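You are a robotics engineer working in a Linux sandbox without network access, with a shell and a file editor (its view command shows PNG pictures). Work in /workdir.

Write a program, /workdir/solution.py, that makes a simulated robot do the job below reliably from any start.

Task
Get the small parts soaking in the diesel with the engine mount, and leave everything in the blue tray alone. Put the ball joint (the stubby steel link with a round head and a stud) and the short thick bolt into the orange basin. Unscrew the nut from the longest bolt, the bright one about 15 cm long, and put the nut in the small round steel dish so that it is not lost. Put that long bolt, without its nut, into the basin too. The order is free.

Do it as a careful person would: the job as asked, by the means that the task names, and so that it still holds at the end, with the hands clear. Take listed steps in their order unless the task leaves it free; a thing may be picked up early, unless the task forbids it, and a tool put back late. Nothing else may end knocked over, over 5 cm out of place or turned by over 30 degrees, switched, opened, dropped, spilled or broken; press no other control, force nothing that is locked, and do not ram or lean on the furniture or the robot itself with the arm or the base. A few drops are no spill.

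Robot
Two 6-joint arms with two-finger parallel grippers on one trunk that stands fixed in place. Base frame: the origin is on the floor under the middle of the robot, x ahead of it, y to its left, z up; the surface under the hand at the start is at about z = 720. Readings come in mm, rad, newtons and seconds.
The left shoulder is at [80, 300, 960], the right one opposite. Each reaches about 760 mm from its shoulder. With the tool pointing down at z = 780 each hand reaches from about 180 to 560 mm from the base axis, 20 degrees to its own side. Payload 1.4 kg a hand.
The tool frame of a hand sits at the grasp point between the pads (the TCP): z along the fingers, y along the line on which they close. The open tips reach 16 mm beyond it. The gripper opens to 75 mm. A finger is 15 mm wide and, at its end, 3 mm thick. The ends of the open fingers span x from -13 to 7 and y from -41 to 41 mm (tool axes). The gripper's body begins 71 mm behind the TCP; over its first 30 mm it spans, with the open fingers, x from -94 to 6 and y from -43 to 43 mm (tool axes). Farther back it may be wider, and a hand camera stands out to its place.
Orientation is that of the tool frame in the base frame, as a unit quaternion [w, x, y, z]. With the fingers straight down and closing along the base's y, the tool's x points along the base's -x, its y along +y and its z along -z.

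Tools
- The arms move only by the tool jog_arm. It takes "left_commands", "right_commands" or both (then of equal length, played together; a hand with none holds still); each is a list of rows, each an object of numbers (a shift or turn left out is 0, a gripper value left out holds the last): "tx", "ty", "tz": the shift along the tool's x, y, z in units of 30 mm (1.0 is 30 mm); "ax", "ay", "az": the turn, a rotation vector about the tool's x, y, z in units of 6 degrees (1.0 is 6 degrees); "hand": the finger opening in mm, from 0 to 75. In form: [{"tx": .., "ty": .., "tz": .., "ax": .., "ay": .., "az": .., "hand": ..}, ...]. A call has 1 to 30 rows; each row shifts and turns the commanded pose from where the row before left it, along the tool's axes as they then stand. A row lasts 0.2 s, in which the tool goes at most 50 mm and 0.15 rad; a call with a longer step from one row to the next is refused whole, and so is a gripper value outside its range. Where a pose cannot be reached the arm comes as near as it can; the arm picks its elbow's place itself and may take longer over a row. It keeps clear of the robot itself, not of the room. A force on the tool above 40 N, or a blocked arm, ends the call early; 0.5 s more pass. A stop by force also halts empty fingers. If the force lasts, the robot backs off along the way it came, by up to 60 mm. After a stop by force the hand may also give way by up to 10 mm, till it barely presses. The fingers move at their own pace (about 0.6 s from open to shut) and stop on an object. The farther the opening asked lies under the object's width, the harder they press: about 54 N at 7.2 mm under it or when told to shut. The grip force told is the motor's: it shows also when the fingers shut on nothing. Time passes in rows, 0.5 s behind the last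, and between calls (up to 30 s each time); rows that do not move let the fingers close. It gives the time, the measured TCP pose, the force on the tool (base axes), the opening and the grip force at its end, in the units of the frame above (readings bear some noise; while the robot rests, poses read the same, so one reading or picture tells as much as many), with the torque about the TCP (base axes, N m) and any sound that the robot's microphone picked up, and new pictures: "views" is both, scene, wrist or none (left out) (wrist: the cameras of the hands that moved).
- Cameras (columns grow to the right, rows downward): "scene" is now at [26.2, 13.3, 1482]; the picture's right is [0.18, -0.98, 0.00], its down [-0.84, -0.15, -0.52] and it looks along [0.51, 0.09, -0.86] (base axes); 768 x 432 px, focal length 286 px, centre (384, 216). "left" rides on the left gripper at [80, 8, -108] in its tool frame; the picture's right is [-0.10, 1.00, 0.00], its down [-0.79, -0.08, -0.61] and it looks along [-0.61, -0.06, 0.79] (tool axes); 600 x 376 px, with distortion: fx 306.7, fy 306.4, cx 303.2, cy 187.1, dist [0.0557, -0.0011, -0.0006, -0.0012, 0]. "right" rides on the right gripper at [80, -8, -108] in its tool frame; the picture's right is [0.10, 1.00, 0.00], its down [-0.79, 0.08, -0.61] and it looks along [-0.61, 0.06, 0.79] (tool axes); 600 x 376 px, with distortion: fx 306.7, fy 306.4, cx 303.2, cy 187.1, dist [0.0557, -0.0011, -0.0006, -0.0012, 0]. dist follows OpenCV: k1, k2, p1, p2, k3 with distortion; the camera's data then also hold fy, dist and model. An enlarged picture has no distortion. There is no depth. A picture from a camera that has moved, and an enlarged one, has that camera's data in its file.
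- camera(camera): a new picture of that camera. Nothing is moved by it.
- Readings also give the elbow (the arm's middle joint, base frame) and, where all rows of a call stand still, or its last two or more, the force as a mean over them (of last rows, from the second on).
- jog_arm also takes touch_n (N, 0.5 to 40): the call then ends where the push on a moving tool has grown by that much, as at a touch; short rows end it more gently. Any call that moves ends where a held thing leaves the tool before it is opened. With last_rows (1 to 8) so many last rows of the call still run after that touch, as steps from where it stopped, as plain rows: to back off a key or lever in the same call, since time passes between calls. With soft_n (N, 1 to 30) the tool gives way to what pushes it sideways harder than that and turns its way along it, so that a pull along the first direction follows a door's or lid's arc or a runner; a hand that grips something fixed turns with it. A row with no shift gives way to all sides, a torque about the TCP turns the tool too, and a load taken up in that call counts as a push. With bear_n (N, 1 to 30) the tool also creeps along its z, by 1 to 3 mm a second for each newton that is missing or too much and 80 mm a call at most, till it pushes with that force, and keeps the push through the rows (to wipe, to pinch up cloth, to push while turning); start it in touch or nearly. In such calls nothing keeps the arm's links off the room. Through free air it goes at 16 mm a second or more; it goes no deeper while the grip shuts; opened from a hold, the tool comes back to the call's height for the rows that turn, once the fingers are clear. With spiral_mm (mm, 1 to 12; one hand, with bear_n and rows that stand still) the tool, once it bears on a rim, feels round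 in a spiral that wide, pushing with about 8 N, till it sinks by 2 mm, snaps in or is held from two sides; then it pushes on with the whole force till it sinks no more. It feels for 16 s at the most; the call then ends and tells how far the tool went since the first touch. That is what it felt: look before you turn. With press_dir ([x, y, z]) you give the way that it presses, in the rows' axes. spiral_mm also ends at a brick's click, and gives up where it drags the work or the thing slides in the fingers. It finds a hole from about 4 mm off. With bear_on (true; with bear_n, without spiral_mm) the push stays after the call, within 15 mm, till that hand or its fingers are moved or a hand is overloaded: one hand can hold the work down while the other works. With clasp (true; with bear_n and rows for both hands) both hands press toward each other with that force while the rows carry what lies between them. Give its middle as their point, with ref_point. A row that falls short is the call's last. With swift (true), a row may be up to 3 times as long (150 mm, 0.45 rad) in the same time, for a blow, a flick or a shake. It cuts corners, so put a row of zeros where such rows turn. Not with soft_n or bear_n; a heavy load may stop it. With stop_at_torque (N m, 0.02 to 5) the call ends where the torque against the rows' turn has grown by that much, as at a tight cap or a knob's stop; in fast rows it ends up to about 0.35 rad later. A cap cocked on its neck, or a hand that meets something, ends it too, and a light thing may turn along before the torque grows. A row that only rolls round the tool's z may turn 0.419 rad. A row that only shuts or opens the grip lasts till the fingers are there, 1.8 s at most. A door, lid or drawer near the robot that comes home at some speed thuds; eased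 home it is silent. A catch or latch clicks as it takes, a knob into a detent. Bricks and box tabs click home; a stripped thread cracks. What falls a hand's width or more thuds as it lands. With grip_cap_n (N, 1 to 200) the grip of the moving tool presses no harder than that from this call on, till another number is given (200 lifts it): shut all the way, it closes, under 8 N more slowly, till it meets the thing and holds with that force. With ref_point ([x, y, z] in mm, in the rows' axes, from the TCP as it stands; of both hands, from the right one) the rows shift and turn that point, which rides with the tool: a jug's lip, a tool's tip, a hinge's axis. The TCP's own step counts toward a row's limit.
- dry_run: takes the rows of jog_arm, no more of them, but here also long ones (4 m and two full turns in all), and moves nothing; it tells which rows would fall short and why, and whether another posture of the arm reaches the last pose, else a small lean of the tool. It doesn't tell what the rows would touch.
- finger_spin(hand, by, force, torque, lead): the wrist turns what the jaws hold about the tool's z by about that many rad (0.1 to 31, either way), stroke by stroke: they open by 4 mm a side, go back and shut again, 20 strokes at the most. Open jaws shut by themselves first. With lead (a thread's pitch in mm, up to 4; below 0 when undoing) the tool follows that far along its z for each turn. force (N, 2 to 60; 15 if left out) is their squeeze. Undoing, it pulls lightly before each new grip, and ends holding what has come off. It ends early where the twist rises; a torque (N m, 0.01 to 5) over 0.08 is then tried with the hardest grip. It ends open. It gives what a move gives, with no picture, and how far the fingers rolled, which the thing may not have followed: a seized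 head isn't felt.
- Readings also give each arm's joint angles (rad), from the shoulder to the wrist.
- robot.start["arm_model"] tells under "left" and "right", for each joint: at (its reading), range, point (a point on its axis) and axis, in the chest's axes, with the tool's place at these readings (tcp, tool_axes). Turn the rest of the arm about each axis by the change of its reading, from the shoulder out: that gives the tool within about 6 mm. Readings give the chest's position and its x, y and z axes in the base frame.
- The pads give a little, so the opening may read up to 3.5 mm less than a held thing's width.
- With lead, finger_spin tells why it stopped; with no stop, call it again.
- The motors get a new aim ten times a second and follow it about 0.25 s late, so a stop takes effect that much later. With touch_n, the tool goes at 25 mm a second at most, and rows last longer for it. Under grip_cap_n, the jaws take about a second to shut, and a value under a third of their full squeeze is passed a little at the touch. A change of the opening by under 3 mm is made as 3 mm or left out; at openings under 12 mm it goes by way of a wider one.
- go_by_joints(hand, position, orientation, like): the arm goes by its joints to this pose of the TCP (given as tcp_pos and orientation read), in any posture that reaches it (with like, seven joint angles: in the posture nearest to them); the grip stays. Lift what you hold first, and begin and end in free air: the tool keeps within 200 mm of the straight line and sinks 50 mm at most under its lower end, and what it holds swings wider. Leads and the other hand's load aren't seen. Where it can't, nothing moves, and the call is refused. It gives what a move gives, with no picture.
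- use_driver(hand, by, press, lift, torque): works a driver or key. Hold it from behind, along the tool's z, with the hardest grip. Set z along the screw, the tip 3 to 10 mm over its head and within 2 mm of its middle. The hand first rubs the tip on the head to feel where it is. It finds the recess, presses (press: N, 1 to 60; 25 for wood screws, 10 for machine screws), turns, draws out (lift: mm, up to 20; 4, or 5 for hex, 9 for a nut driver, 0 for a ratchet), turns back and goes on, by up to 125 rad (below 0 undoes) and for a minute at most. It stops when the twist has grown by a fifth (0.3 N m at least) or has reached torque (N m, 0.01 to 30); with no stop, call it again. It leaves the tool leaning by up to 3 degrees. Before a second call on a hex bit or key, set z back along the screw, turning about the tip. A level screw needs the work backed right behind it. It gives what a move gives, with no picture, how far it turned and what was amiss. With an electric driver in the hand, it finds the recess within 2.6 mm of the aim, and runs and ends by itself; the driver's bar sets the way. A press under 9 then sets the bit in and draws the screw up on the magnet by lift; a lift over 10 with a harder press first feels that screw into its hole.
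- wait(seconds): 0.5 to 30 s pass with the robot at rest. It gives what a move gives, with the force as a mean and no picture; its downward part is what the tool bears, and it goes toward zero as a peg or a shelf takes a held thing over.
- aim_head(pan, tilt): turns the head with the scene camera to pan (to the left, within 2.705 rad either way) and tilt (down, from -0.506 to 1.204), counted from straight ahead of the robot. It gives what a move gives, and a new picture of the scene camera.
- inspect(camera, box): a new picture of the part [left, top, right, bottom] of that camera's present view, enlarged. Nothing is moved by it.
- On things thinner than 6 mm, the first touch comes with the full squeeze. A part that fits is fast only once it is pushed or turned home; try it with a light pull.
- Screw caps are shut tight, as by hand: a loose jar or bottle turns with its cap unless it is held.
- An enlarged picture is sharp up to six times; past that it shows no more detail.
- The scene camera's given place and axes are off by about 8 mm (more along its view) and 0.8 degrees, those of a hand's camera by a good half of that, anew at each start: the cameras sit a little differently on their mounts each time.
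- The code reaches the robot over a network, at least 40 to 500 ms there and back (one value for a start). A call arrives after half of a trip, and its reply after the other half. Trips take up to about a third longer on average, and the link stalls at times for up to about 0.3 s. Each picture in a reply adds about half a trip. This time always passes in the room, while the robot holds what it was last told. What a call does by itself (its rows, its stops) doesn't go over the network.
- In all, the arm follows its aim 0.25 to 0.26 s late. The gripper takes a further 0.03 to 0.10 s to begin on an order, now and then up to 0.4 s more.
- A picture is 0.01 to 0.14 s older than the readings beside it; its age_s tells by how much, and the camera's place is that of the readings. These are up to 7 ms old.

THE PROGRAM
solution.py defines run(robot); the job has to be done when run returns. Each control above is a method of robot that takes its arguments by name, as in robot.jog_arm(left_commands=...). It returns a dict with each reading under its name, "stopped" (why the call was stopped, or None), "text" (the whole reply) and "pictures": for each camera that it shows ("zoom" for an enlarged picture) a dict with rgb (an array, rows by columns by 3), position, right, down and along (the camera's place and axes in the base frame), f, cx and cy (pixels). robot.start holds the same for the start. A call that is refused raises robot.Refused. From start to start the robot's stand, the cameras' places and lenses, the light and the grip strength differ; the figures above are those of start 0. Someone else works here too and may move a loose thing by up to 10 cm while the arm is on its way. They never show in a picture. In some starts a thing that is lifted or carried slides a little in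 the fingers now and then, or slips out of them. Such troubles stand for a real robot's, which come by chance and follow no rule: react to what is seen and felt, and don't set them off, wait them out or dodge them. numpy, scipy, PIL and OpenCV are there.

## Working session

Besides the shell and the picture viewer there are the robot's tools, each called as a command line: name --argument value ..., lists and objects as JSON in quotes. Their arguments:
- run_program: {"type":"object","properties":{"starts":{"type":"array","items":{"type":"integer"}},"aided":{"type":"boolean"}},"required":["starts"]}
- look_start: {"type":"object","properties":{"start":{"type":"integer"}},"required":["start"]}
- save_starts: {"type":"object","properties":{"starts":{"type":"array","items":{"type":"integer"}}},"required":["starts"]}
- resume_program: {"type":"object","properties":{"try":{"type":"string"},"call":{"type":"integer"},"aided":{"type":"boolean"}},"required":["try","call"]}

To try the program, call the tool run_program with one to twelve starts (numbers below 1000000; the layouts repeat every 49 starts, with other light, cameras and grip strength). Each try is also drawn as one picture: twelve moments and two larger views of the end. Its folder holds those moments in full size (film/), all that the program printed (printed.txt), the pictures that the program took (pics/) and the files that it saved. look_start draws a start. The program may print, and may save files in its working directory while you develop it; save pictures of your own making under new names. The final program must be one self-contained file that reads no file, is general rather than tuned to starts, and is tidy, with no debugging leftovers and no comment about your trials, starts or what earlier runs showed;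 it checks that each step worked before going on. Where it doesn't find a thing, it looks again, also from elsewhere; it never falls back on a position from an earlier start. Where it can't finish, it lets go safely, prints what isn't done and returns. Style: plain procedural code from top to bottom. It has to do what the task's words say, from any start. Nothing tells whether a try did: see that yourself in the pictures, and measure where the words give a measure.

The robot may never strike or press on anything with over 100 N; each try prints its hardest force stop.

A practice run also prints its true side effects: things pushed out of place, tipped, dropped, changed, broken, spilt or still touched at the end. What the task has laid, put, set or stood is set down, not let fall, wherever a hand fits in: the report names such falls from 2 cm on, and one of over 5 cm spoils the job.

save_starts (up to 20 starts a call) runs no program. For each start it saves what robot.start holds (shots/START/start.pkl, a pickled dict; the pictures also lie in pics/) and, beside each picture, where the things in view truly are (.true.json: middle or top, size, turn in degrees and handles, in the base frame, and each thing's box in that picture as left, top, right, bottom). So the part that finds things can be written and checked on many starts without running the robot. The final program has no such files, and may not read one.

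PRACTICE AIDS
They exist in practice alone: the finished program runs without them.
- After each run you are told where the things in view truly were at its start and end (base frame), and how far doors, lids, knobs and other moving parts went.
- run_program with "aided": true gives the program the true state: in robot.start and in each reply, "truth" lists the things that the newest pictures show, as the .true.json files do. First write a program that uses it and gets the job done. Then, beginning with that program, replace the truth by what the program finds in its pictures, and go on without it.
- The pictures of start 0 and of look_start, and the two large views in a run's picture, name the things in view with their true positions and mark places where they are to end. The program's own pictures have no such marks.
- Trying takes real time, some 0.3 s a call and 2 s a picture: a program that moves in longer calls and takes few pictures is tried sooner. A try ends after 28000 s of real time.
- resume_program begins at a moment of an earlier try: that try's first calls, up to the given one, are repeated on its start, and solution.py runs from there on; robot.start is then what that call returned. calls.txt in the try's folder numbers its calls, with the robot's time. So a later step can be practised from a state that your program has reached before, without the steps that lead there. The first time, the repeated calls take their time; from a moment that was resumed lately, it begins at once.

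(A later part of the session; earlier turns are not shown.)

View /tmp/big.png

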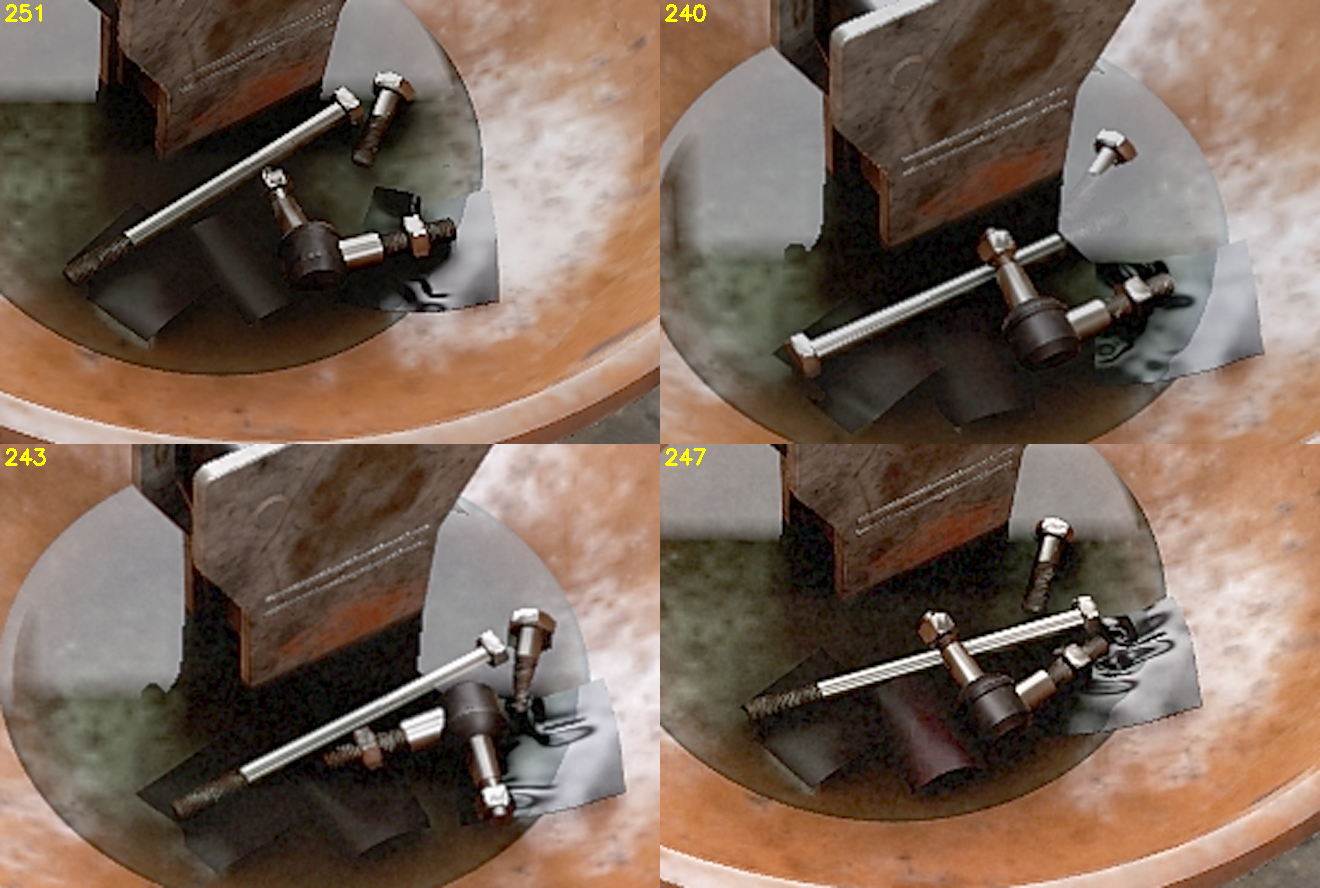

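View /workdir/runs/038_start251/film.png

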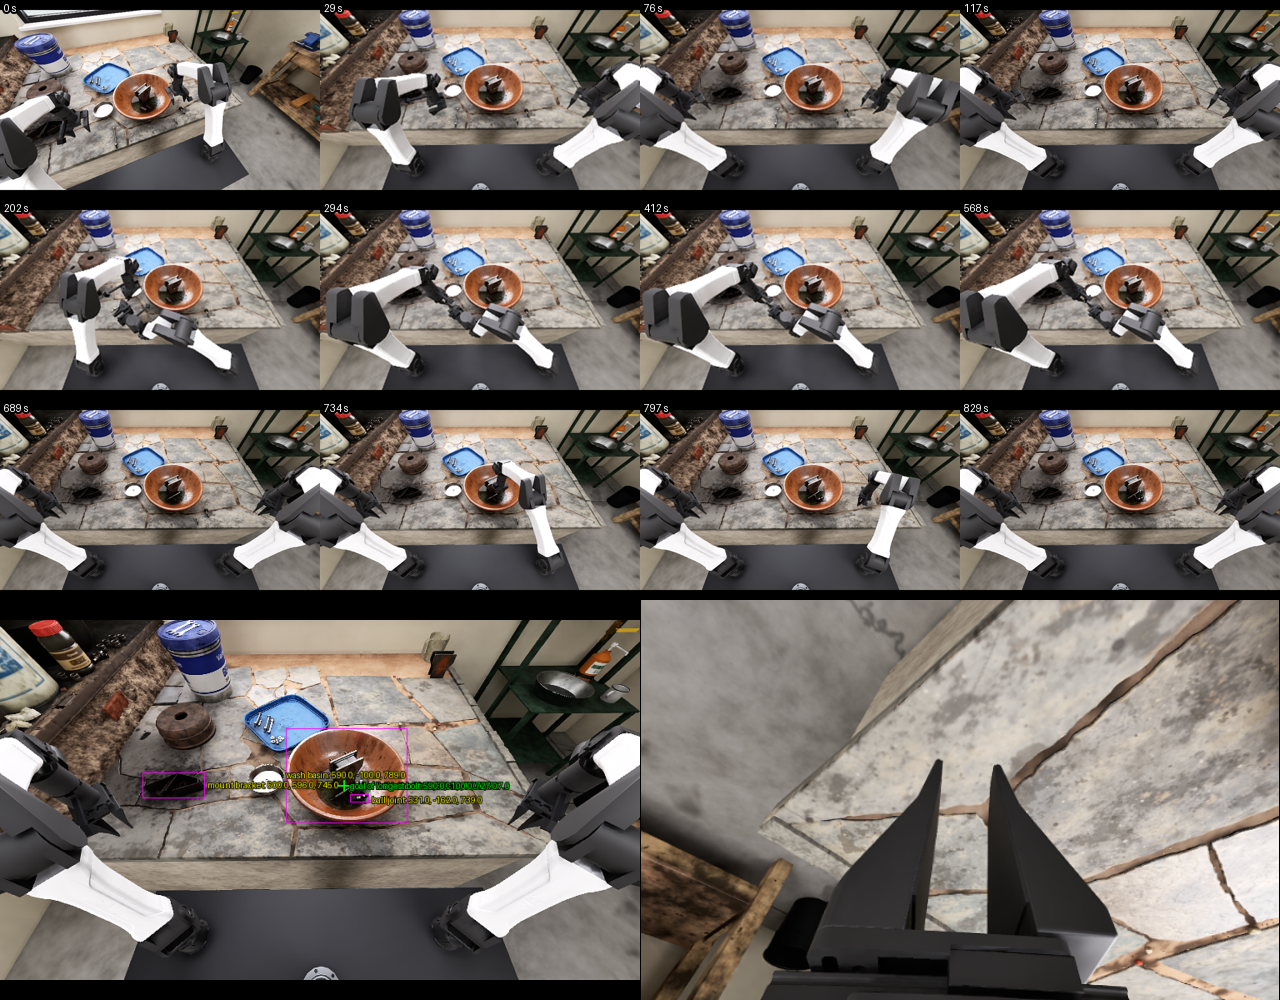

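```bash
cd /workdir && sed -n 1,420p solution.py
```

```text
"""Puts the ball joint, the short bolt and the long bolt in the basin, and the long bolt's nut in the dish.

Lengths are in mm.  A pose is a 4 x 4 matrix in the base frame.
"""
from collections import Counter
from itertools import product

import cv2
import numpy as np
from scipy.ndimage import map_coordinates
from scipy.optimize import least_squares
from scipy.spatial.transform import Rotation

BENCH = 720.0
BENCH_AREA = np.array([250, 750, -560, 560])
HANDS = ("left", "right")
SIDE = {"left": 1, "right": -1}
OTHER = {"left": "right", "right": "left"}
DOWN = np.diag([-1.0, 1.0, -1.0])
UP = np.array([0.0, 0.0, 1.0])
POSE_SCALE = np.array([1, 1, 1, 0.005, 0.005, 0.005])

# The gripper in its tool frame; a finger's y counts outward from its pad.
TIP = 16.0
WRIST_SAG = 0.014
FINGERTIP = np.array([(6, 6.3, -4.3), (6, 2.8, 15.7), (6, 0, 15.7), (-4.6, 0, 15.7), (-14.7, 0.1, 5.7), (-28.7, 0.9, -10.3)])
FINGER_HULL = np.array([(7, -1, 17), (7, 4, 17), (-6, -1, 17), (9, 34, -71), (9, -1, -71), (-94, -1, -71)])
BODY_HULL = np.array([(x, y, -68) for x in (10, -94) for y in (-80, 80)])

# The upper front edge (x, z) of the beam that bears the shoulders.
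BEAM_EDGE = np.array([150, 830])

# The vessels' walls as (radius, height over the bench), and the engine mount as blocks behind its front plate.
BASIN_WALL = [(85, 4), (98, 9), (120, 19), (140, 31), (180, 75), (215, 137)]
DISH_WALL = [(65, 13), (74, 42)]
MOUNT_BLOCKS = np.array([[(0, -42, 0), (58, 42, 70)], [(0, -64, 55), (84, 64, 142)]], float)

# The parts as round pieces (from, to, radius, finish) in their own plane, x pointing to the threaded tip;
# the height of that plane when they lie on the bench; where along x they are gripped; their middle.
BOLT = [((-73, 0), (-66.5, 0), 9.3, "hex"), ((-66.5, 0), (45, 0), 5, "smooth"), ((45, 0), (73, 0), 5, "thread")]
HEXAGON = [(6.5 * np.cos(angle), 6.5 * np.sin(angle)) for angle in np.radians(range(0, 361, 60))]
PARTS = {
    "long bolt": {"pieces": BOLT + [((45, 0), (53.4, 0), 9.3, "hex")], "height": 8.5, "grips": (-45, -10, 25), "middle": (0, 0, 0)},
    "bare bolt": {"pieces": BOLT, "height": 7, "grips": (-45, -10, 25), "middle": (0, 0, 0)},
    "short bolt": {"pieces": [((-21, 0), (-14.5, 0), 9.3, "hex"), ((-14.5, 0), (-2, 0), 5, "smooth"),
                              ((-2, 0), (21, 0), 5, "thread")], "height": 7, "grips": (3, 13), "middle": (0, 0, 0)},
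    "ball joint": {"pieces": [((0, -12), (0, -7), 11.5, "black"), ((0, -7), (0, 12), 13.5, "black"),
                              ((0, 12), (0, 16), 10, "black"), ((0, 16), (0, 32), 5.7, "smooth"),
                              ((0, 32), (0, 49), 4.5, "thread"), ((0, 37), (0, 45), 7.6, "hex"),
                              ((10, 0), (27, 0), 6.5, "smooth"), ((27, 0), (58, 0), 5, "thread"),
                              ((37, 0), (45, 0), 8.7, "hex")], "height": 11, "grips": (40,), "middle": (18, 10, 0)},
    "nut": {"pieces": [((-3, 0), (3, 0), 3, "black"), *((a, b, 3.3, "hex") for a, b in zip(HEXAGON, HEXAGON[1:]))],
            "height": 5, "grips": (0,), "middle": (0, 0, 0)},
}
# A finish's grey, and the strength and relative width of its highlight.
FINISHES = {"smooth": (45, 140, 0.45), "thread": (45, 0, 1), "black": (25, 0, 1), "hex": (55, 105, 0.55)}
NUT_WIDTH, THREAD_PITCH = 17.0, 1.5

# The right tool in the long bolt's frame when it holds the bolt from the side, its camera towards the head.
SIDE_GRIP = np.array([[-1.0, 0, 0, -10], [0, 0, -1, 4], [0, -1, 0, 0], [0, 0, 0, 1]])

# Where the parts are to lie in the basin, in the mount's axes: on the open floor before and beside its plate.
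SOAKING_PLACES = {"bare bolt": (-19, 24), "ball joint": (-58, -4), "short bolt": (-22, -64)}

# Places on the free bench that both hands reach: x and y from the basin's middle, and the cost of choosing each.
WORK_PLACES = [(x, y, 0.03 * np.hypot(x + 213, y - 270)) for x in (-198, -168) for y in (290, 250, 330, 210)]

# Views of the bench beside the basin: x and y from the basin's middle, z, and the tool's yaw, pitch and lean.
CALIBRATION_POSES = [(-240, 330, 820, 0, 0, 0), (-220, 330, 930, 0, 10, 0), (-190, 400, 860, -70, 0, 0),
                     (-190, 330, 880, 70, 0, 0), (-210, 420, 880, 0, -15, 25), (-210, 290, 900, 0, -15, -25),
                     (-225, -260, 870, -135, -28, -52)]

# What the program has read, measured and done so far; filled by run().
S = {}


class Setback(Exception):
    """A step did not work."""


# ---------------------------------------------------------------- geometry

def turn(vector):
    return cv2.Rodrigues(np.asarray(vector, float))[0]


def turn_of(matrix):
    return Rotation.from_matrix(matrix).as_rotvec()


def about(axis, degrees):
    return turn(np.eye(3)["xyz".index(axis)] * np.radians(degrees))


def frame(place=(0, 0, 0), axes=np.eye(3)):
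    pose = np.eye(4)
    pose[:3, :3], pose[:3, 3] = axes, place
    return pose


def inverse(pose):
    return frame(-pose[:3, :3].T @ pose[:3, 3], pose[:3, :3].T)


def carry(pose, points):
    return np.asarray(points, float) @ pose[:3, :3].T + pose[:3, 3]


def shifted(pose, shift):
    return frame(pose[:3, 3] + shift, pose[:3, :3])


def backed(pose, distance):
    return pose @ frame((0, 0, -distance))


def nudged(pose, change):
    """The pose shifted by change[:3] and turned about its own origin by change[3:]."""
    return frame(pose[:3, 3] + change[:3], turn(change[3:]) @ pose[:3, :3])


def change_between(a, b):
    return np.r_[b[:3, 3] - a[:3, 3], turn_of(b[:3, :3] @ a[:3, :3].T)]


def distance(a, b):
    return np.linalg.norm(a[:3, 3] - b[:3, 3])


def degrees_between(a, b):
    return np.degrees(np.linalg.norm(change_between(a, b)[3:]))


def unit(vectors):
    return vectors / np.linalg.norm(vectors, axis=-1, keepdims=True)


def heading(vector):
    return np.degrees(np.arctan2(vector[1], vector[0]))


# ---------------------------------------------------------------- arm model

def chain(hand, joints, errors=np.zeros(14)):
    """The tool's pose, the joints' axes and the joints' places.

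    The errors are those of the joints' zeros, of the shoulder's place and lean, and the wrist's sag.
    """
    model = S["model"][hand]
    angles = joints + errors[:7] - model["at"]
    angles[4] += errors[13] * np.sin(joints[1] + joints[3] + joints[4])
    axes, places = np.zeros((7, 3)), np.zeros((7, 3))
    rotation, shift = turn(errors[10:13]), S["chest"] + errors[7:10]
    for i in range(7):
        axes[i], places[i] = rotation @ model["axis"][i], rotation @ model["point"][i] + shift
        rotation = rotation @ turn(model["axis"][i] * angles[i])
        shift = places[i] - rotation @ model["point"][i]
    return frame(rotation @ model["tcp"] + shift, rotation @ model["tool_axes"].T), axes, places


def joint_limits(hand, spare):
    """The lowest and highest readings that keep the joints off their stops, whatever the errors of their zeros."""
    (low, high), errors, spare = S["model"][hand]["range"].T, S["errors"][hand][:7], spare * (np.arange(7) != 2)
    return low + spare - np.minimum(errors, 0), high - spare - np.maximum(errors, 0)


def gap_to_trunk(hand, joints):
    """How much nearer the robot would let the camera, the gripper and the forearm come to its shoulders and their beam."""
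    tool, _, places = chain(hand, joints)
    points = np.vstack([carry(tool, [(80, 0, -108), (-78, 45, -62), (-78, -45, -62), (-44, 0, -165)]),
                        np.linspace(places[4], places[3], 7)[:4]])
    gaps = np.linalg.norm(np.maximum(points[:, ::2] - BEAM_EDGE, 0), axis=1) - [41, 42, 42, 62, 77, 60, 48, 42]
    return min(gaps.min(), points[0, 0] - BEAM_EDGE[0])


def posture(hand, pose, seed=None, spare=0.1):
    """Joint angles that reach the pose with some travel to spare, or None."""
    if np.linalg.norm(carry(pose, (-44, 0, -165)) - S["chest"] - S["model"][hand]["point"][1]) > 620:
        return None
    low, high = joint_limits(hand, spare)
    low[3] += 0.3 + 2 * spare
    joints = np.array([0, 0.6, 0, 1.6, 0.5, 1.57, 0]) if seed is None else seed
    for _ in range(25):
        tool, axes, places = chain(hand, joints, S["errors"][hand])
        miss = change_between(tool, pose) * [1, 1, 1, 200, 200, 200]
        if np.linalg.norm(miss) < 0.1:
            return joints if gap_to_trunk(hand, joints) > 80 * spare else None
        rate = np.vstack([np.cross(axes, tool[:3, 3] - places).T, 200 * axes.T])
        step = rate.T @ np.linalg.solve(rate @ rate.T + 25 * np.eye(6), miss)
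        joints, before = np.clip(joints + step * min(1, 0.5 / np.abs(step).max()), low, high), joints
        if np.abs(joints - before).max() < 1e-5:
            break
    return None


def joints_of(hand):
    return np.array(S["reading"][hand + "_joint angles"])


def opening(hand):
    return S["reading"][hand + "_gripper_width"]


def read_pose(hand):
    w, x, y, z = S["reading"][hand + "_orientation"]
    return frame(S["reading"][hand + "_tcp_pos"], Rotation.from_quat([x, y, z, w]).as_matrix())


def correction(hand, joints, errors):
    """What takes the pose that the motors report to the pose that the hand really has."""
    return chain(hand, joints, errors)[0] @ inverse(chain(hand, joints)[0])


def hand_pose(hand):
    return correction(hand, joints_of(hand), S["errors"][hand]) @ read_pose(hand)


def held_pose(hand):
    return hand_pose(hand) @ S["in hand"][hand]


# ---------------------------------------------------------------- clearance

def strut(a, b, radius, end_radius=None):
    """Balls (x, y, z, radius) that fill a rod from a to b."""
    count = 2 + int(np.linalg.norm(np.subtract(b, a)) / max(radius, 12))
    return np.linspace([*a, radius], [*b, end_radius or radius], count)


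def placed(pose, balls):
    return np.c_[carry(pose, balls[:, :3]), balls[:, 3]]


def part_balls(name):
    return np.vstack([strut((*start, 0), (*end, 0), radius) for start, end, radius, _ in PARTS[name]["pieces"]])


def load_balls(hand):
    """What the hand holds, in its tool frame."""
    name = S["held"][hand]
    return placed(S["in hand"][hand], part_balls(name)) if name else np.zeros((0, 4))


def gripper_balls(hand, width):
    rods = [strut((-8, -28, -86), (-8, 28, -86), 17), strut((-80, -28, -86), (-80, 28, -86), 17),
            strut((-44, 0, -110), (-44, 0, -165), 36), strut((-15, 0, -120), (80, 0, -118), 10),
            [[88, 8 * SIDE[hand], -118, 22]]]
    for side in (1, -1):
        tip, root = side * (width / 2 + 2), side * (width / 2 + 16)
        rods += [strut((3, tip, 12), (-6, root, -62), 3.5, 14), strut((-3, tip, 12), (-72, root, -62), 3.5, 14),
                 strut((-6, root, -62), (-78, root, -62), 14), strut((-8, 28 * side, -86), (-80, 28 * side, -86), 17)]
    return np.vstack(rods)


def arm_balls(hand, joints, in_tool):
    """The forearm and the wrist in this posture, with balls that ride on the tool."""
    tool, _, places = chain(hand, joints, S["errors"][hand])
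    wrist = carry(tool, (-44, 0, -165))
    return np.vstack([placed(tool, in_tool), strut(places[3], places[4], 45),
                      strut(places[4], places[5], 40), strut(wrist, wrist + 1.5 * (places[5] - wrist), 36)])


def gap_to_bowl(balls, middle, profile):
    """Distances of balls from a wall of revolution, given as (radius, height) corners."""
    points = np.c_[np.linalg.norm(balls[:, :2] - middle, axis=1), balls[:, 2] - BENCH][:, None]
    start, along = np.array(profile[:-1], float), np.diff(profile, axis=0)
    part = np.clip(((points - start) * along).sum(2) / (along ** 2).sum(1), 0, 1)
    return np.linalg.norm(points - start - part[..., None] * along, axis=2).min(1) - balls[:, 3]


def gap_to_mount(balls):
    inside = carry(inverse(S["mount"]), balls[:, :3])
    gaps = [np.linalg.norm(np.maximum(np.maximum(low - inside, inside - high), 0), axis=1) for low, high in MOUNT_BLOCKS]
    return np.min(gaps, axis=0) - balls[:, 3]


def gap_between(some, others):
    return (np.linalg.norm(some[:, None, :3] - others[:, :3], axis=2) - some[:, 3:] - others[:, 3]).min()


def floor_under(points):
    """The height of the bench, or of a vessel's floor, under these points."""
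    floor = np.zeros(len(points))
    for middle, profile in ((S["basin"], BASIN_WALL[:4]), (S["dish"], DISH_WALL[:1])):
        floor += np.interp(np.linalg.norm(points[:, :2] - middle, axis=1), *zip(*profile), right=0)
    return BENCH + floor


def clearance(balls):
    """The least distance of the balls from the room; fingertips and parts may come down to the floor."""
    bulky = balls[balls[:, 3] >= 14]
    return min(gap_to_mount(balls).min(), gap_to_bowl(balls, S["dish"], DISH_WALL).min(),
               gap_to_bowl(balls, S["basin"], BASIN_WALL[3:]).min() - 5,
               (bulky[:, 2] - bulky[:, 3] - floor_under(bulky)).min() + 5)


def room_at(hand, pose, in_tool):
    """The arm's clearance with the tool at this pose; far below zero if it is out of reach."""
    joints = posture(hand, pose)
    return -1000 if joints is None else clearance(arm_balls(hand, joints, in_tool))


# ---------------------------------------------------------------- motion

def act(tool, **arguments):
    try:
        reply = getattr(S["robot"], tool)(**arguments)
    except S["robot"].Refused as refusal:
        raise Setback("%s was refused: %s" % (tool, refusal))
    if "left_tcp_pos" in reply:
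        S["reading"] = reply
    return reply


def row_for(change, aim):
    step = np.r_[change[:3] @ aim[:3, :3] / 30, np.degrees(change[3:]) @ aim[:3, :3] / 6]
    return dict(zip(("tx", "ty", "tz", "ax", "ay", "az"), step.tolist()))


def follow(hand, poses, pace, grip=None, swift=False):
    """Sets the grip, then leads the command through these poses, as the motors count them."""
    rows, poses = [] if grip is None else [{"hand": float(grip)}], list(poses)
    while rows or poses:
        aim = S["aim"][hand]
        while poses and len(rows) < 29:
            change = change_between(aim, poses[0])
            count = int(max(np.linalg.norm(change[:3]) / pace, np.linalg.norm(change[3:]) / (0.42 if swift else 0.13))) + 1
            rows.append(row_for(change / count, aim))
            aim, poses = nudged(aim, change / count), poses[count == 1:]
        stopped = act("jog_arm", **{hand + "_commands": rows + [{"tz": 0.0}]}, swift=swift)["stopped"]
        S["aim"][hand], rows = read_pose(hand) if stopped else aim, []
        arrived = distance(read_pose(hand), aim) < 45 and degrees_between(read_pose(hand), aim) < 6
        if stopped and not (arrived and "blocked" in stopped):
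            raise Setback("the %s hand was stopped: %s" % (hand, stopped))
    if distance(read_pose(hand), S["aim"][hand]) > 25:
        rest = row_for(change_between(read_pose(hand), S["aim"][hand]), read_pose(hand))
        if "fall short" in act("dry_run", **{hand + "_commands": [rest]})["text"]:
            S["aim"][hand] = read_pose(hand)


def as_read(hand, poses):
    """What the motors will report along this path of true poses."""
    joints, path = joints_of(hand), []
    for pose in poses:
        joints = posture(hand, pose, joints, spare=0.02)
        if joints is None:
            raise Setback("the %s hand cannot reach a pose that it needs" % hand)
        path.append(inverse(correction(hand, joints, S["errors"][hand])) @ pose)
    return path


def settle(hand, pose, within, tries=4):
    """Takes up the lag of the soft joints, and keeps the allowance for the moves that follow."""
    wanted = as_read(hand, [pose])[0]
    for _ in range(tries):
        if distance(read_pose(hand), wanted) < within and degrees_between(read_pose(hand), wanted) < 1.2:
            break
        follow(hand, [nudged(S["aim"][hand], 0.85 * change_between(read_pose(hand), wanted))], 15)
    S["aim"][hand] = wanted


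def line(hand, pose, pace=25, within=None, grip=None):
    follow(hand, as_read(hand, [pose]), pace, grip)
    if within:
        settle(hand, pose, within)


def set_grip(hand, width):
    follow(hand, [], 1, width)
    return opening(hand)


def sweep(start, end):
    return np.linspace(start, end, 2 + int(np.abs(end - start).max() / 0.07))[1:]


def detours(hand, joints):
    """Postures around this one: swung aside, raised or drawn in, or with the tool shifted up and away from the basin."""
    low, high = joint_limits(hand, 0.03)
    tool = chain(hand, joints, S["errors"][hand])[0]
    outward, aside = np.r_[unit(tool[:2, 3] - S["basin"]), 0], np.array([0, SIDE[hand], 0])
    shifts = [way + height * UP for way in (0, 45 * outward, 60 * aside, 130 * aside) for height in (30, 90, 170)]
    moved = [posture(hand, shifted(tool, shift), joints, spare=0.03) for shift in shifts]
    return [via for via in moved if via is not None] + [
        np.clip(joints + [swing, shoulder, 0, elbow, -shoulder - elbow, 0, 0], low, high)
        for swing, shoulder, elbow in product((0, 0.15, -0.15), (0, -0.12, -0.25, -0.45), (0, 0.2, -0.12, -0.25, -0.45))]


def plan_way(hand, start, end, margin, retreat):
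    """The shortest way, as postures, that keeps the arm and its load clear by the margin (by less near its ends), or None.

    The load comes no nearer to the bench's edge than at the way's ends, but for the retreat.
    """
    in_tool, other_tool = (np.vstack([gripper_balls(h, opening(h)), load_balls(h)]) for h in (hand, OTHER[hand]))
    other_arm = arm_balls(OTHER[hand], joints_of(OTHER[hand]), other_tool)

    def room(joints):
        balls = arm_balls(hand, joints, in_tool)
        return min(clearance(balls), gap_between(balls, other_arm), (balls[:, 2] - balls[:, 3]).min() - BENCH + 15)

    def clear(way):
        for joints in [*way[2::5], *way]:
            tool = chain(hand, joints)[0]
            if gap_to_trunk(hand, joints) < to_trunk:
                return False
            if S["held"][hand] and tool[0, 3] < min(at[0, 3] for _, at in ends) - retreat:
                return False
            if room(joints) < min(margin, *[gap - 5 + margin / 150 * distance(at, tool) for gap, at in ends]):
                return False
        return True

    def branches(way):
        longer = [np.vstack([way, sweep(way[-1], via)]) for via in detours(hand, way[-1])]
        return [branch for branch in longer if clear(branch[len(way):])]

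    def ways_out(joints):
        ways = branches([joints])
        if ways and room(joints) < margin:
            ways += branches(max(ways, key=lambda way: min(room(way[-1]), margin) - 0.1 * len(way)))
        tracks = [np.array([chain(hand, joints)[0][:3, 3] for joints in way]) for way in ways]
```

```bash
cd /workdir && sed -n 420,900p solution.py
```

```text
        tracks = [np.array([chain(hand, joints)[0][:3, 3] for joints in way]) for way in ways]
        return [(np.linalg.norm(np.diff(track, axis=0), axis=1).sum(), track[-1], way) for track, way in zip(tracks, ways)]

    to_trunk = min(4, gap_to_trunk(hand, start) - 1, gap_to_trunk(hand, end) - 1)
    ends = [(room(joints), chain(hand, joints)[0]) for joints in (start, end)]
    if clear(sweep(start, end)):
        return sweep(start, end)
    pairs = [(out + 0.5 * np.linalg.norm(a - b) + back, first, last)
             for (out, a, first), (back, b, last) in product(ways_out(start), ways_out(end))]
    for _, first, last in sorted(pairs, key=lambda pair: pair[0]):
        if clear(sweep(first[-1], last[-1])):
            return np.vstack([first[1:], sweep(first[-1], last[-1]), last[-2::-1]])
    return None


def travel(hand, pose, within=None):
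    """Swings the arm to the pose, well clear of everything."""
    end = posture(hand, pose, spare=0.03)
    if end is None:
        raise Setback("the %s hand cannot reach a pose that it needs" % hand)
    for margin, retreat in (45, 8), (35, 8), (30, 25), (25, 200), (18, 200):
        way = plan_way(hand, joints_of(hand), end, margin, retreat)
        if way is not None:
            break
    else:
        raise Setback("there is no clear way for the %s hand" % hand)
    follow(hand, [chain(hand, joints)[0] for joints in way], 45)
    if within:
        settle(hand, pose, within)


def parking_pose(hand):
    return frame((300, 520 * SIDE[hand], 960), about("z", 45 * SIDE[hand]) @ DOWN)


def park(hand):
    if distance(hand_pose(hand), parking_pose(hand)) > 40:
        travel(hand, parking_pose(hand))


# ---------------------------------------------------------------- cameras

def view_from(picture):
    axes = np.array([picture["right"], picture["down"], picture["along"]], float).T
    return {"rgb": picture["rgb"], "pose": frame(picture["position"], turn(turn_of(axes))),
            "focal": np.array([picture["f"], picture.get("fy", picture["f"])]),
            "centre": np.array([picture["cx"], picture["cy"]]), "dist": picture.get("dist")}


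def pixels(view, points):
    seen = carry(inverse(view["pose"]), points)
    flat = seen[..., :2] / np.maximum(seen[..., 2:], 1e-3)
    if view["dist"] is not None:
        k1, k2, p1, p2, _ = view["dist"]
        x, y = np.clip(flat[..., 0], -2, 2), np.clip(flat[..., 1], -2, 2)
        r2 = x * x + y * y
        gain = 1 + r2 * (k1 + r2 * k2)
        flat = np.stack([x * gain + 2 * p1 * x * y + p2 * (r2 + 2 * x * x),
                         y * gain + p1 * (r2 + 2 * y * y) + 2 * p2 * x * y], -1)
    return flat * view["focal"] + view["centre"]


def on_level(pose, rays, height):
    """Where rays, given in a camera's own axes, meet the level plane at this height."""
    rays = rays @ pose[:3, :3].T
    return pose[:3, 3] + rays * ((height - pose[2, 3]) / rays[..., 2:])


def plain_view(camera):
    """The camera's lens and its best known pose, without a new picture."""
    pose = nudged(S["lens"]["scene"]["pose"], S["head error"]) if camera == "scene" else hand_pose(camera) @ S["eye"][camera]
    return dict(S["lens"][camera], pose=pose)


def look(camera, points=None):
    """A new picture; with points, the enlarged part of the camera's view that holds them."""
    plain = plain_view(camera)
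    if points is None:
        picture = act("camera", camera=camera)["pictures"][camera]
    else:
        size = np.array(plain["rgb"].shape[1::-1])
        spots = pixels(S["lens"][camera] if camera == "scene" else plain, points)
        low, high = np.clip(spots.min(0), 0, size), np.clip(spots.max(0), 0, size)
        half = size / 2 * np.clip(((high - low) / size).max(), 1 / 6, 1)
        middle = np.clip((low + high) / 2, half, size - half)
        box = np.r_[middle - half, middle + half].round().astype(int).tolist()
        picture = act("inspect", camera=camera, box=box)["pictures"]["zoom"]
    view = dict(view_from(picture), pose=plain["pose"], camera=camera)
    view["free"] = np.full(view["rgb"].shape[:2], 255, np.uint8)
    if camera != "scene":
        for side in (1, -1):
            finger = (FINGER_HULL + [0, opening(camera) / 2, 0]) * [1, side, 1]
            corners = pixels(view, carry(hand_pose(camera), finger)).astype(np.int32)
            cv2.fillConvexPoly(view["free"], cv2.convexHull(corners), 0)
        body = pixels(view, carry(hand_pose(camera), BODY_HULL)).astype(np.int32)
        cv2.fillConvexPoly(view["free"], cv2.convexHull(body), 0)
    return view


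def area_around(middle, reach):
    return np.array([middle[0] - reach, middle[0] + reach, middle[1] - reach, middle[1] + reach]).round()


def corners_of(area, height):
    return [(x, y, height) for x in area[:2] for y in area[2:]]


def area_grid(area, height, step):
    x, y = np.meshgrid(np.arange(area[0], area[1], step), np.arange(area[2], area[3], step), indexing="ij")
    return np.stack([x, y, np.full_like(x, height)], -1)


def plan_view(views, area, height, step):
    """The pictures as seen from straight above (rows along x, columns along y), and where they show anything."""
    x, y = np.ogrid[area[0]:area[1]:step, area[2]:area[3]:step]
    image, seen = np.zeros((x.size, y.size, 3), np.uint8), np.zeros((x.size, y.size), bool)
    for view in views:
        (fx, fy), (cx, cy), (along, eye) = view["focal"], view["centre"], view["pose"][:3, 2:].T
        to_camera = inverse(view["pose"])[:3] @ [[0, step, area[0]], [step, 0, area[2]], [0, 0, height], [0, 0, 1]]
        spots, _ = cv2.initUndistortRectifyMap(np.array([[fx, 0, cx], [0, fy, cy], [0, 0, 1]]), view["dist"],
                                               np.linalg.inv(to_camera), np.eye(3), seen.shape[::-1], cv2.CV_32FC2)
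        depth = along[0] * x + (along[1] * y + along[2] * height - along @ eye)
        free = (cv2.remap(view["free"], spots, None, cv2.INTER_LINEAR) == 255) & (depth > 0.4 * np.hypot(x - eye[0], y - eye[1]))
        if free.any():
            rgb = blur(view["rgb"], max(0.3, 0.4 * step * fx / np.median(depth[free][::50])))
            image[free] = cv2.remap(rgb, spots, None, cv2.INTER_LINEAR)[free]
            seen |= free
    return image, seen


def brightness(rgb):
    return np.log(cv2.cvtColor(rgb, cv2.COLOR_RGB2GRAY).astype(np.float32) + 15)


def blur(image, width):
    return cv2.GaussianBlur(image, (0, 0), width)


def blur_seen(image, seen, width):
    weight = seen.astype(np.float32)
    return blur(image * weight, width) / np.maximum(blur(weight, width), 1e-3)


def peak(scores):
    return np.array(np.unravel_index(scores.argmax(), scores.shape))


# ---------------------------------------------------------------- calibration

def fingertip_shift(hand):
    """How far the fingertips appear from where they should, in the tool's axes."""
    tool = hand_pose(hand)
    view = look(hand, carry(tool, [(0, y, z) for y in (-52, 52) for z in (-5, 25)]))
    light = blur(brightness(view["rgb"]), 1.0)
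    reach = int(0.1 * view["focal"][0])
    slope_v, slope_u = (np.pad(slope, 3 * reach) for slope in np.gradient(light))
    outlines, normals, spots = [], [], []
    for side in (1, -1):
        corners = (FINGERTIP + [0, opening(hand) / 2, 0]) * [1, side, 1]
        marks = np.vstack([np.linspace(a, b, 6, endpoint=False) for a, b in zip(corners, corners[1:])] + [corners[-1]])
        along = unit(np.diff(pixels(view, carry(tool, marks)), axis=0))
        outlines.append((marks[1:] + marks[:-1]) / 2)
        normals.append(side * along[:, ::-1] * [-1, 1])
        expected, score = pixels(view, carry(tool, outlines[-1])), 0
        for (u, v), normal in zip(expected.round().astype(int) + 2 * reach, normals[-1]):
            window = np.s_[v:v + 2 * reach + 1, u:u + 2 * reach + 1]
            score = score + np.tanh(8 * (slope_u[window] * normal[0] + slope_v[window] * normal[1]))
        spots.append(expected + peak(score)[::-1] - reach)
    outline, normal, spot = np.vstack(outlines), np.vstack(normals), np.vstack(spots)
    shift = least_squares(lambda d: (pixels(view, carry(tool, outline + d)) - spot).ravel(), np.zeros(3)).x
    across = pixels(view, carry(tool, outline + shift))[:, None] + normal[:, None] * np.arange(-5, 5.1, 0.25)[:, None]
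    rise = np.gradient(map_coordinates(light, across[..., ::-1].transpose(2, 0, 1), order=1, mode="nearest"), axis=1)
    edge = across[np.arange(len(across)), rise.argmax(1)]
    return least_squares(lambda d: ((pixels(view, carry(tool, outline + d)) - edge) * normal).sum(1),
                         shift, loss="soft_l1").x


def stone_pattern(image, seen):
    light = brightness(image)
    return (blur_seen(light, seen, 1) - blur_seen(light, seen, 7)) * seen


def match_bench(view, pattern):
    """Rays of a hand camera and the spots of the bench's pattern that they show, or None."""
    first, half = view["pose"], 18
    for reach in (45, 6):
        image, seen = plan_view([view], BENCH_AREA, BENCH, 1)
        grid = area_grid(BENCH_AREA, BENCH, 1.0)
        seen &= np.linalg.norm(grid - view["pose"][:3, 3], axis=2) < 1.7 * (view["pose"][2, 3] - BENCH)
        own = stone_pattern(image, seen)
        usable = cv2.erode(seen.astype(np.uint8), np.ones((2 * half + 1,) * 2), borderValue=0)
        cells = 12 * np.argwhere(usable[::12, ::12])
        padded, pairs = np.pad(pattern, half + reach), []
        for i, j in cells[::1 + len(cells) // 250]:
            window = padded[i:i + 2 * (half + reach) + 1, j:j + 2 * (half + reach) + 1]
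            scores = cv2.matchTemplate(window, own[i - half:i + half + 1, j - half:j + half + 1], cv2.TM_CCOEFF_NORMED)
            a, b = peak(scores)
            if scores[a, b] > 0.5 and 0 < min(a, b) and max(a, b) < 2 * reach:
                fine = [(s[0] - s[2]) / (2 * (s[0] + s[2] - 2 * s[1]) - 1e-9)
                        for s in (scores[a - 1:a + 2, b], scores[a, b - 1:b + 2])]
                pairs.append((grid[i, j], grid[i, j] + [a + fine[0] - reach, b + fine[1] - reach, 0]))
        if len(pairs) < 20:
            return None
        here, there = np.array(pairs).transpose(1, 0, 2)
        agree = cv2.findHomography(here[:, :2], there[:, :2], cv2.RANSAC, 0.7 + reach / 25)[1].ravel() > 0
        if agree.sum() < 20:
            return None
        rays, spots = carry(inverse(view["pose"]), here[agree]), there[agree]
        fit = least_squares(lambda d: np.r_[(on_level(nudged(first, d), rays, BENCH) - spots).ravel(), d / POSE_SCALE / 50],
                            np.zeros(6), x_scale=POSE_SCALE)
        view = dict(view, pose=nudged(first, fit.x))
    thin = 1 + len(rays) // 60
    return rays[::thin], spots[::thin]


def beside_basin(hand, x, y, z, yaw, pitch, lean):
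    """A tool pose on the hand's own side of the basin."""
    side = SIDE[hand]
    return frame((S["basin"][0] + x, S["basin"][1] + y * side, z),
                 about("x", lean * side) @ about("y", pitch) @ about("z", yaw * side) @ DOWN)


def calibrate(tiles):
    """Measures the errors of the cameras' mounts and of the joints' zeros from views of the bench."""
    pattern, sights = stone_pattern(*plan_view(tiles, BENCH_AREA, BENCH, 1)), []
    head = plain_view("scene")["pose"]
    for hand in HANDS:
        shifts = []
        set_grip(hand, 75)
        for pose in (beside_basin(hand, *place) for place in CALIBRATION_POSES):
            if room_at(hand, pose, gripper_balls(hand, 75)) < 35:
                continue
            travel(hand, pose)
            if len(shifts) < 3:
                shifts.append(fingertip_shift(hand))
            match = match_bench(look(hand), pattern)
            if match:
                sights.append((hand, joints_of(hand), read_pose(hand), match[0], carry(inverse(head), match[1])))
        if sum(sight[0] == hand for sight in sights) < 3:
            raise Setback("the %s camera cannot be matched to the bench" % hand)
        S["eye"][hand] = shifted(S["eye"][hand], -np.median(shifts, axis=0))
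        park(hand)

    def unpack(errors, hand):
        own, at = errors[6:22] if hand == "left" else errors[22:38], S["model"][hand]["at"]
        arm = np.insert(own[:13], 2, 0) + np.r_[np.zeros(13), WRIST_SAG]
        arm[7:10] += chain(hand, at)[0][:3, 3] - chain(hand, at, arm)[0][:3, 3] + own[6:9]
        return arm, frame((6, 0, TIP), turn(own[13:])) @ frame((-6, 0, -TIP)) @ S["eye"][hand]

    def misfit(scaled):
        errors, misses = scaled * spread, [scaled]
        scene = nudged(head, errors[:6])
        for (hand, joints, read, rays, scene_rays), play in zip(sights, errors[38:].reshape(-1, 6)):
            arm, eye = unpack(errors, hand)
            pose = nudged(correction(hand, joints, arm) @ read, play) @ eye
            misses.append((on_level(pose, rays, BENCH) - on_level(scene, scene_rays, BENCH))[:, :2].ravel() / 0.7)
        return np.concatenate(misses)

    per_hand = [0.008] * 3 + [0.035] * 3 + [1] * 3 + [0.008, 0.008, 0.001, 0.004] + [0.006] * 3
    spread = np.r_[[7] * 3, [0.01] * 3, per_hand * 2, ([0.8] * 3 + [0.002] * 3) * len(sights)]
    errors = least_squares(misfit, np.zeros(len(spread)), max_nfev=6).x * spread
    S["head error"] = errors[:6]
    for hand in HANDS:
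        S["errors"][hand], S["eye"][hand] = unpack(errors, hand)


# ---------------------------------------------------------------- finding things

def edge_field(light, floor=0.05):
    """Two channels that tell the direction of the edges, whichever side is the brighter."""
    along_x, along_y = np.gradient(light)
    strength = along_x ** 2 + along_y ** 2 + floor ** 2
    return np.dstack([(along_x ** 2 - along_y ** 2) / strength, 2 * along_x * along_y / strength])


def curvatures(image):
    (xx, xy), (_, yy) = map(np.gradient, np.gradient(image))
    return xx, xy, yy


def correlate(image, template):
    """The sum of products for the template's middle at each pixel."""
    half = template.shape[0] // 2
    padded = cv2.copyMakeBorder(image, half, half, half, half, cv2.BORDER_CONSTANT)
    return cv2.matchTemplate(padded, template.astype(np.float32), cv2.TM_CCORR)


def ring_score(image, seen, radius):
    """For each pixel, the share of a circle round it that runs along edges."""
    x, y = np.mgrid[-radius - 4:radius + 5, -radius - 4:radius + 5]
    weight, angle = np.exp(-(np.hypot(x, y) - radius) ** 2 / 2), 2 * np.arctan2(y, x)
    field = edge_field(blur(brightness(image), 0.7)) * cv2.erode(seen.astype(np.uint8), np.ones((5, 5)))[..., None]
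    return correlate(field, np.dstack([np.cos(angle), np.sin(angle)]) * (weight / weight.sum())[..., None])


def orange(image):
    red, green, blue = blur(image, 1).astype(np.float32).transpose(2, 0, 1) + 10
    return (red > 1.35 * green) & (red > 1.8 * blue)


def find_basin():
    """Finds the basin, and the engine mount in it unless the basin stands where it stood.  False if it is not seen."""
    area, (radius, height) = np.array([300, 1100, -600, 600]), BASIN_WALL[-1]
    image, seen = plan_view([look("scene")], area, BENCH + height, 2)
    x, y = np.mgrid[-110:111, -110:111]
    wall = (np.hypot(x, y) > 70) & (np.hypot(x, y) < 100)
    colour = correlate((orange(image) & seen).astype(np.float32), wall / wall.sum())
    if colour.max() < 0.3:
        return False
    area = area_around(area[::2] + 2 * peak(colour), 270)
    view = look("scene", corners_of(area_around(area[::2] + 270, 235), BENCH + height))
    image, seen = plan_view([view], area, BENCH + height, 1)
    rim = np.minimum(ring_score(image, seen, radius + 5), ring_score(image, seen, radius - 5))[230:310, 230:310]
    basin = area[::2] + 230 + peak(rim)
    if rim.max() < 0.2:
        return False
    if "basin" not in S or np.linalg.norm(basin - S["basin"]) > 3:
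        score, mount = find_mount(view, basin)
        if score < 0.5:
            return False
        S.update(basin=basin, mount=mount)
    return True


def find_mount(view, basin):
    """The best fit of the bright top edges of the engine mount's two plates: its score and the mount's pose."""
    area = area_around(basin, 190)
    image, _ = plan_view([view], area, BENCH + MOUNT_BLOCKS[1, 1, 2], 1)
    xx, xy, yy = curvatures(blur(np.log(image.min(2).astype(np.float32) + 15), 1.8))
    x, y, best = *np.mgrid[-105:106, -105:106], (0, 0, 0, 0)
    for yaw in range(-90, 90, 2):
        c, s = about("z", yaw)[:2, 0].tolist()
        ridges = np.clip(-20 * (c * c * xx + 2 * c * s * xy + s * s * yy), 0, 1)
        deep, wide = c * x + s * y, abs(c * y - s * x)
        lines = np.exp(-(deep - 3) ** 2) + np.exp(-(deep - 50) ** 2)
        plates, beyond = lines * (wide < 60), lines * (abs(wide - 74) < 8)
        scores = correlate(cv2.dilate(ridges, np.ones((2, 2))), (plates - beyond) / plates.sum())[90:290, 90:290]
        best = max(best, (scores.max(), yaw, *(area[::2] + 90 + peak(scores))))
    return best[0], frame((*best[2:], BENCH), about("z", best[1]))


def find_dish(camera, area):
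    """Finds the dish by its rim.  False if it is not seen."""
    radius, height = DISH_WALL[-1]
    view = look(camera, corners_of(area, BENCH + height) if camera == "scene" else None)
    image, seen = plan_view([view], area, BENCH + height, 1)
    scores = ring_score(image, seen & ~orange(image), radius)
    if scores.max() < 0.25:
        return False
    S["dish"] = area[::2] + peak(scores)
    return True


def steel_features(light, seen=None):
    """Edge direction, darkness and highlights of a plan view at 0.5 mm a pixel, brought to 1 mm a pixel."""
    light = blur(light, 0.8)
    matt = cv2.morphologyEx(light, cv2.MORPH_OPEN, cv2.getStructuringElement(cv2.MORPH_ELLIPSE, (13, 13)))
    around = blur(matt, 20) if seen is None else blur_seen(matt, seen, 20)
    features = np.dstack([edge_field(light), 1.5 * np.clip(around - matt, -0.3, 0.6), 2 * np.clip(light - matt - 0.3, 0, 0.8)])
    if seen is not None:
        features *= cv2.erode(seen.astype(np.uint8), np.ones((7, 7)))[..., None]
    return np.ascontiguousarray(blur(features, 1.8)[::2, ::2])


def sketch(name, axes, ray):
    """The features that a part with these axes shows in a plan view, when it is seen along the ray."""
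    half = int(max(np.hypot(*end) for piece in PARTS[name]["pieces"] for end in piece[:2])) + 18
    spots = (area_grid([-half, half + 0.1] * 2, 0, 0.5) @ axes).astype(np.float32)
    grey, nearest, ray = np.zeros(spots.shape[:2]), np.full(spots.shape[:2], np.inf), ray @ axes
    for start, end, radius, finish in PARTS[name]["pieces"]:
        start, end = np.r_[start, 0], np.r_[end, 0]
        along = unit(end - start)
        sideways = unit(np.cross(along, ray))
        inward = np.cross(sideways, along)
        length, across, depth = ((spots - start) @ np.array([along, sideways, inward]).T).transpose(2, 0, 1)
        chord, slope = np.sqrt(np.maximum(radius ** 2 - across ** 2, 0)), ray @ along + 1e-6
        caps = -length / slope, (along @ (end - start) - length) / slope
        wall = (-chord - depth) / (ray @ inward)
        enter = np.maximum(wall, np.minimum(*caps))
        hit = (enter < np.minimum((chord - depth) / (ray @ inward), np.maximum(*caps))) & (enter < nearest)
        dark, shine, width = FINISHES[finish]
        grey[hit] = dark + shine * np.exp(-(across[hit] / radius / width) ** 4) * (enter == wall)[hit]
        nearest[hit] = enter[hit]
    body = (nearest < np.inf).astype(np.float32)
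    return steel_features(np.log(15 + np.where(body > 0, grey, 110 * (1 - 0.6 * blur(body, 6)))).astype(np.float32))


def find_part(name, views, area, heed, like=None, clean=lambda light, height: light):
    """The best fit of a lying part to the heeded spots of a plan view: its score and its pose.

    With like, the part lies about that way round.
    """
    height = BENCH + PARTS[name]["height"]
    image, seen = plan_view(views, area, height, 0.5)
    features, spots = steel_features(clean(brightness(image), height), seen) * heed[..., None], area_grid(area, height, 1.0)

    def fit(yaw, roll, cell, reach):
        low, high = np.maximum(np.subtract(cell, reach), 0), np.add(cell, reach)
        window = features[low[0]:high[0], low[1]:high[1]]
        template = sketch(name, about("z", yaw) @ about("x", roll), unit(spots[cell] - views[0]["pose"][:3, 3]))
        weight, own = np.minimum(1, 4 * blur(np.linalg.norm(template, axis=2), 2)), (template ** 2).sum()
        common, energy = correlate(window, template), correlate((window ** 2).sum(2), weight)
        scores = common * (1.4 / (np.maximum(energy, 0) + own) + 0.3 / own)
        return float(scores.max()), yaw, roll, tuple(peak(scores) + low)

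    step = 4 if name in ("long bolt", "bare bolt") else 30 if name == "nut" else 10
    yaws, flips, rolls = range(0, 360, step), (0, 180), (0, 180) if name == "ball joint" else (0,)
    if like is not None:
        yaws, flips, rolls = heading(like[:, 0]) + np.arange(-40, 41, step), (0,), (0 if like[2, 2] > 0 else 180,)
    cells = np.argwhere(heed)
    if not len(cells):
        return 0, None
    middle, reach = tuple((cells.min(0) + cells.max(0)) // 2), np.ptp(cells, axis=0) // 2 + 10
    _, yaw, _, cell = max(fit(yaw, roll, middle, reach) for yaw in yaws for roll in rolls)
    fits = [fit(yaw + flip + change, roll, cell, 130)
            for flip, roll, change in product(flips, rolls, np.linspace(-step, step, 7))]
    score, yaw, roll, cell = max(fits)
    return score, frame(spots[cell], about("z", yaw) @ about("x", roll))


def survey():
    """Enlarged pictures of the bench within the arms' reach."""
    return [look("scene", corners_of([x, x + 250, y - 190, y + 190], BENCH)) for x in (500, 280) for y in (-360, 360, 0)]


def darkening(before, after, area):
    """How much darker each spot of a plan view has become between two surveys."""
    old, new = (brightness(plan_view(views, area, BENCH + 8, 1)[0]) for views in (before, after))
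    return blur(old - new, 1) - np.median(old - new)


def past_rim(eye, spots, middle, wall):
    """How far outside a vessel's rim the lines of sight from a camera to these spots pass."""
    radius, height = wall[-1]
    return np.linalg.norm(on_level(eye, carry(inverse(eye), spots), BENCH + height)[..., :2] - middle, axis=-1) - radius


def open_bench(view, area):
    """Where in a plan view a camera sees the bench itself, and not the vessels."""
    spots = area_grid(area, BENCH + 8, 1.0)
    return ((past_rim(view["pose"], spots, S["basin"], BASIN_WALL) > 6) & (past_rim(view["pose"], spots, S["dish"], DISH_WALL) > 6)
            & (np.linalg.norm(spots[..., :2] - S["dish"], axis=-1) > DISH_WALL[-1][0]))


def outline(name, lying, margin):
    """The spots of the bench's plan view that a lying part covers, with a margin."""
    spots = np.zeros(np.diff(BENCH_AREA)[::2], np.uint8)
    for x, y, _, radius in placed(lying, part_balls(name)):
        cv2.circle(spots, (int(y - BENCH_AREA[2]), int(x - BENCH_AREA[0])), int(radius) + margin, 1, -1)
    return spots


def without_bench(light, height):
    """Takes the bench's own pattern, as the first survey shows it round the parts, out of a plan view's brightness."""
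    bench = brightness(plan_view(S["first survey"], BENCH_AREA, height, 0.5)[0])
    for name, lying in S["first place"].items():
        cover = cv2.resize(outline(name, lying, 14), None, fx=2, fy=2)
        bench += blur(cover.astype(np.float32), 4) * (blur_seen(bench, cover == 0, 20) - bench)
    light = light - bench - np.median(light - bench)
    cracks = cv2.morphologyEx(bench, cv2.MORPH_BLACKHAT, np.ones((41, 41)))
    return light - cracks * np.clip(8 * blur(light, 1.5) - 0.5, 0, 1)


def locate(name, tiles):
    """The pose of a part on the bench, or None.  It is sought at its first place and wherever something is new."""
    darker = darkening(S["first survey"], tiles, BENCH_AREA)
    heed = cv2.dilate(blur(darker, 5), np.ones((13, 13))) > 0.12
    if name in S["first place"]:
        first = outline(name, S["first place"][name], 8) > 0
        if blur(np.abs(darker), 2.5)[first].max() < 0.15:
            return S["first place"][name]
        heed |= first
    score, lying = find_part(name, tiles, BENCH_AREA, heed & open_bench(tiles[0], BENCH_AREA), clean=without_bench)
    return lying if score > 0.38 else None


def search_with_hands(name):
    """Looks for a part with the hands' cameras, from either side of the basin."""
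    for hand in HANDS:
        pose = beside_basin(hand, -200, 340, 930, 35, 0, 0)
        if room_at(hand, pose, gripper_balls(hand, 75)) > 35:
```

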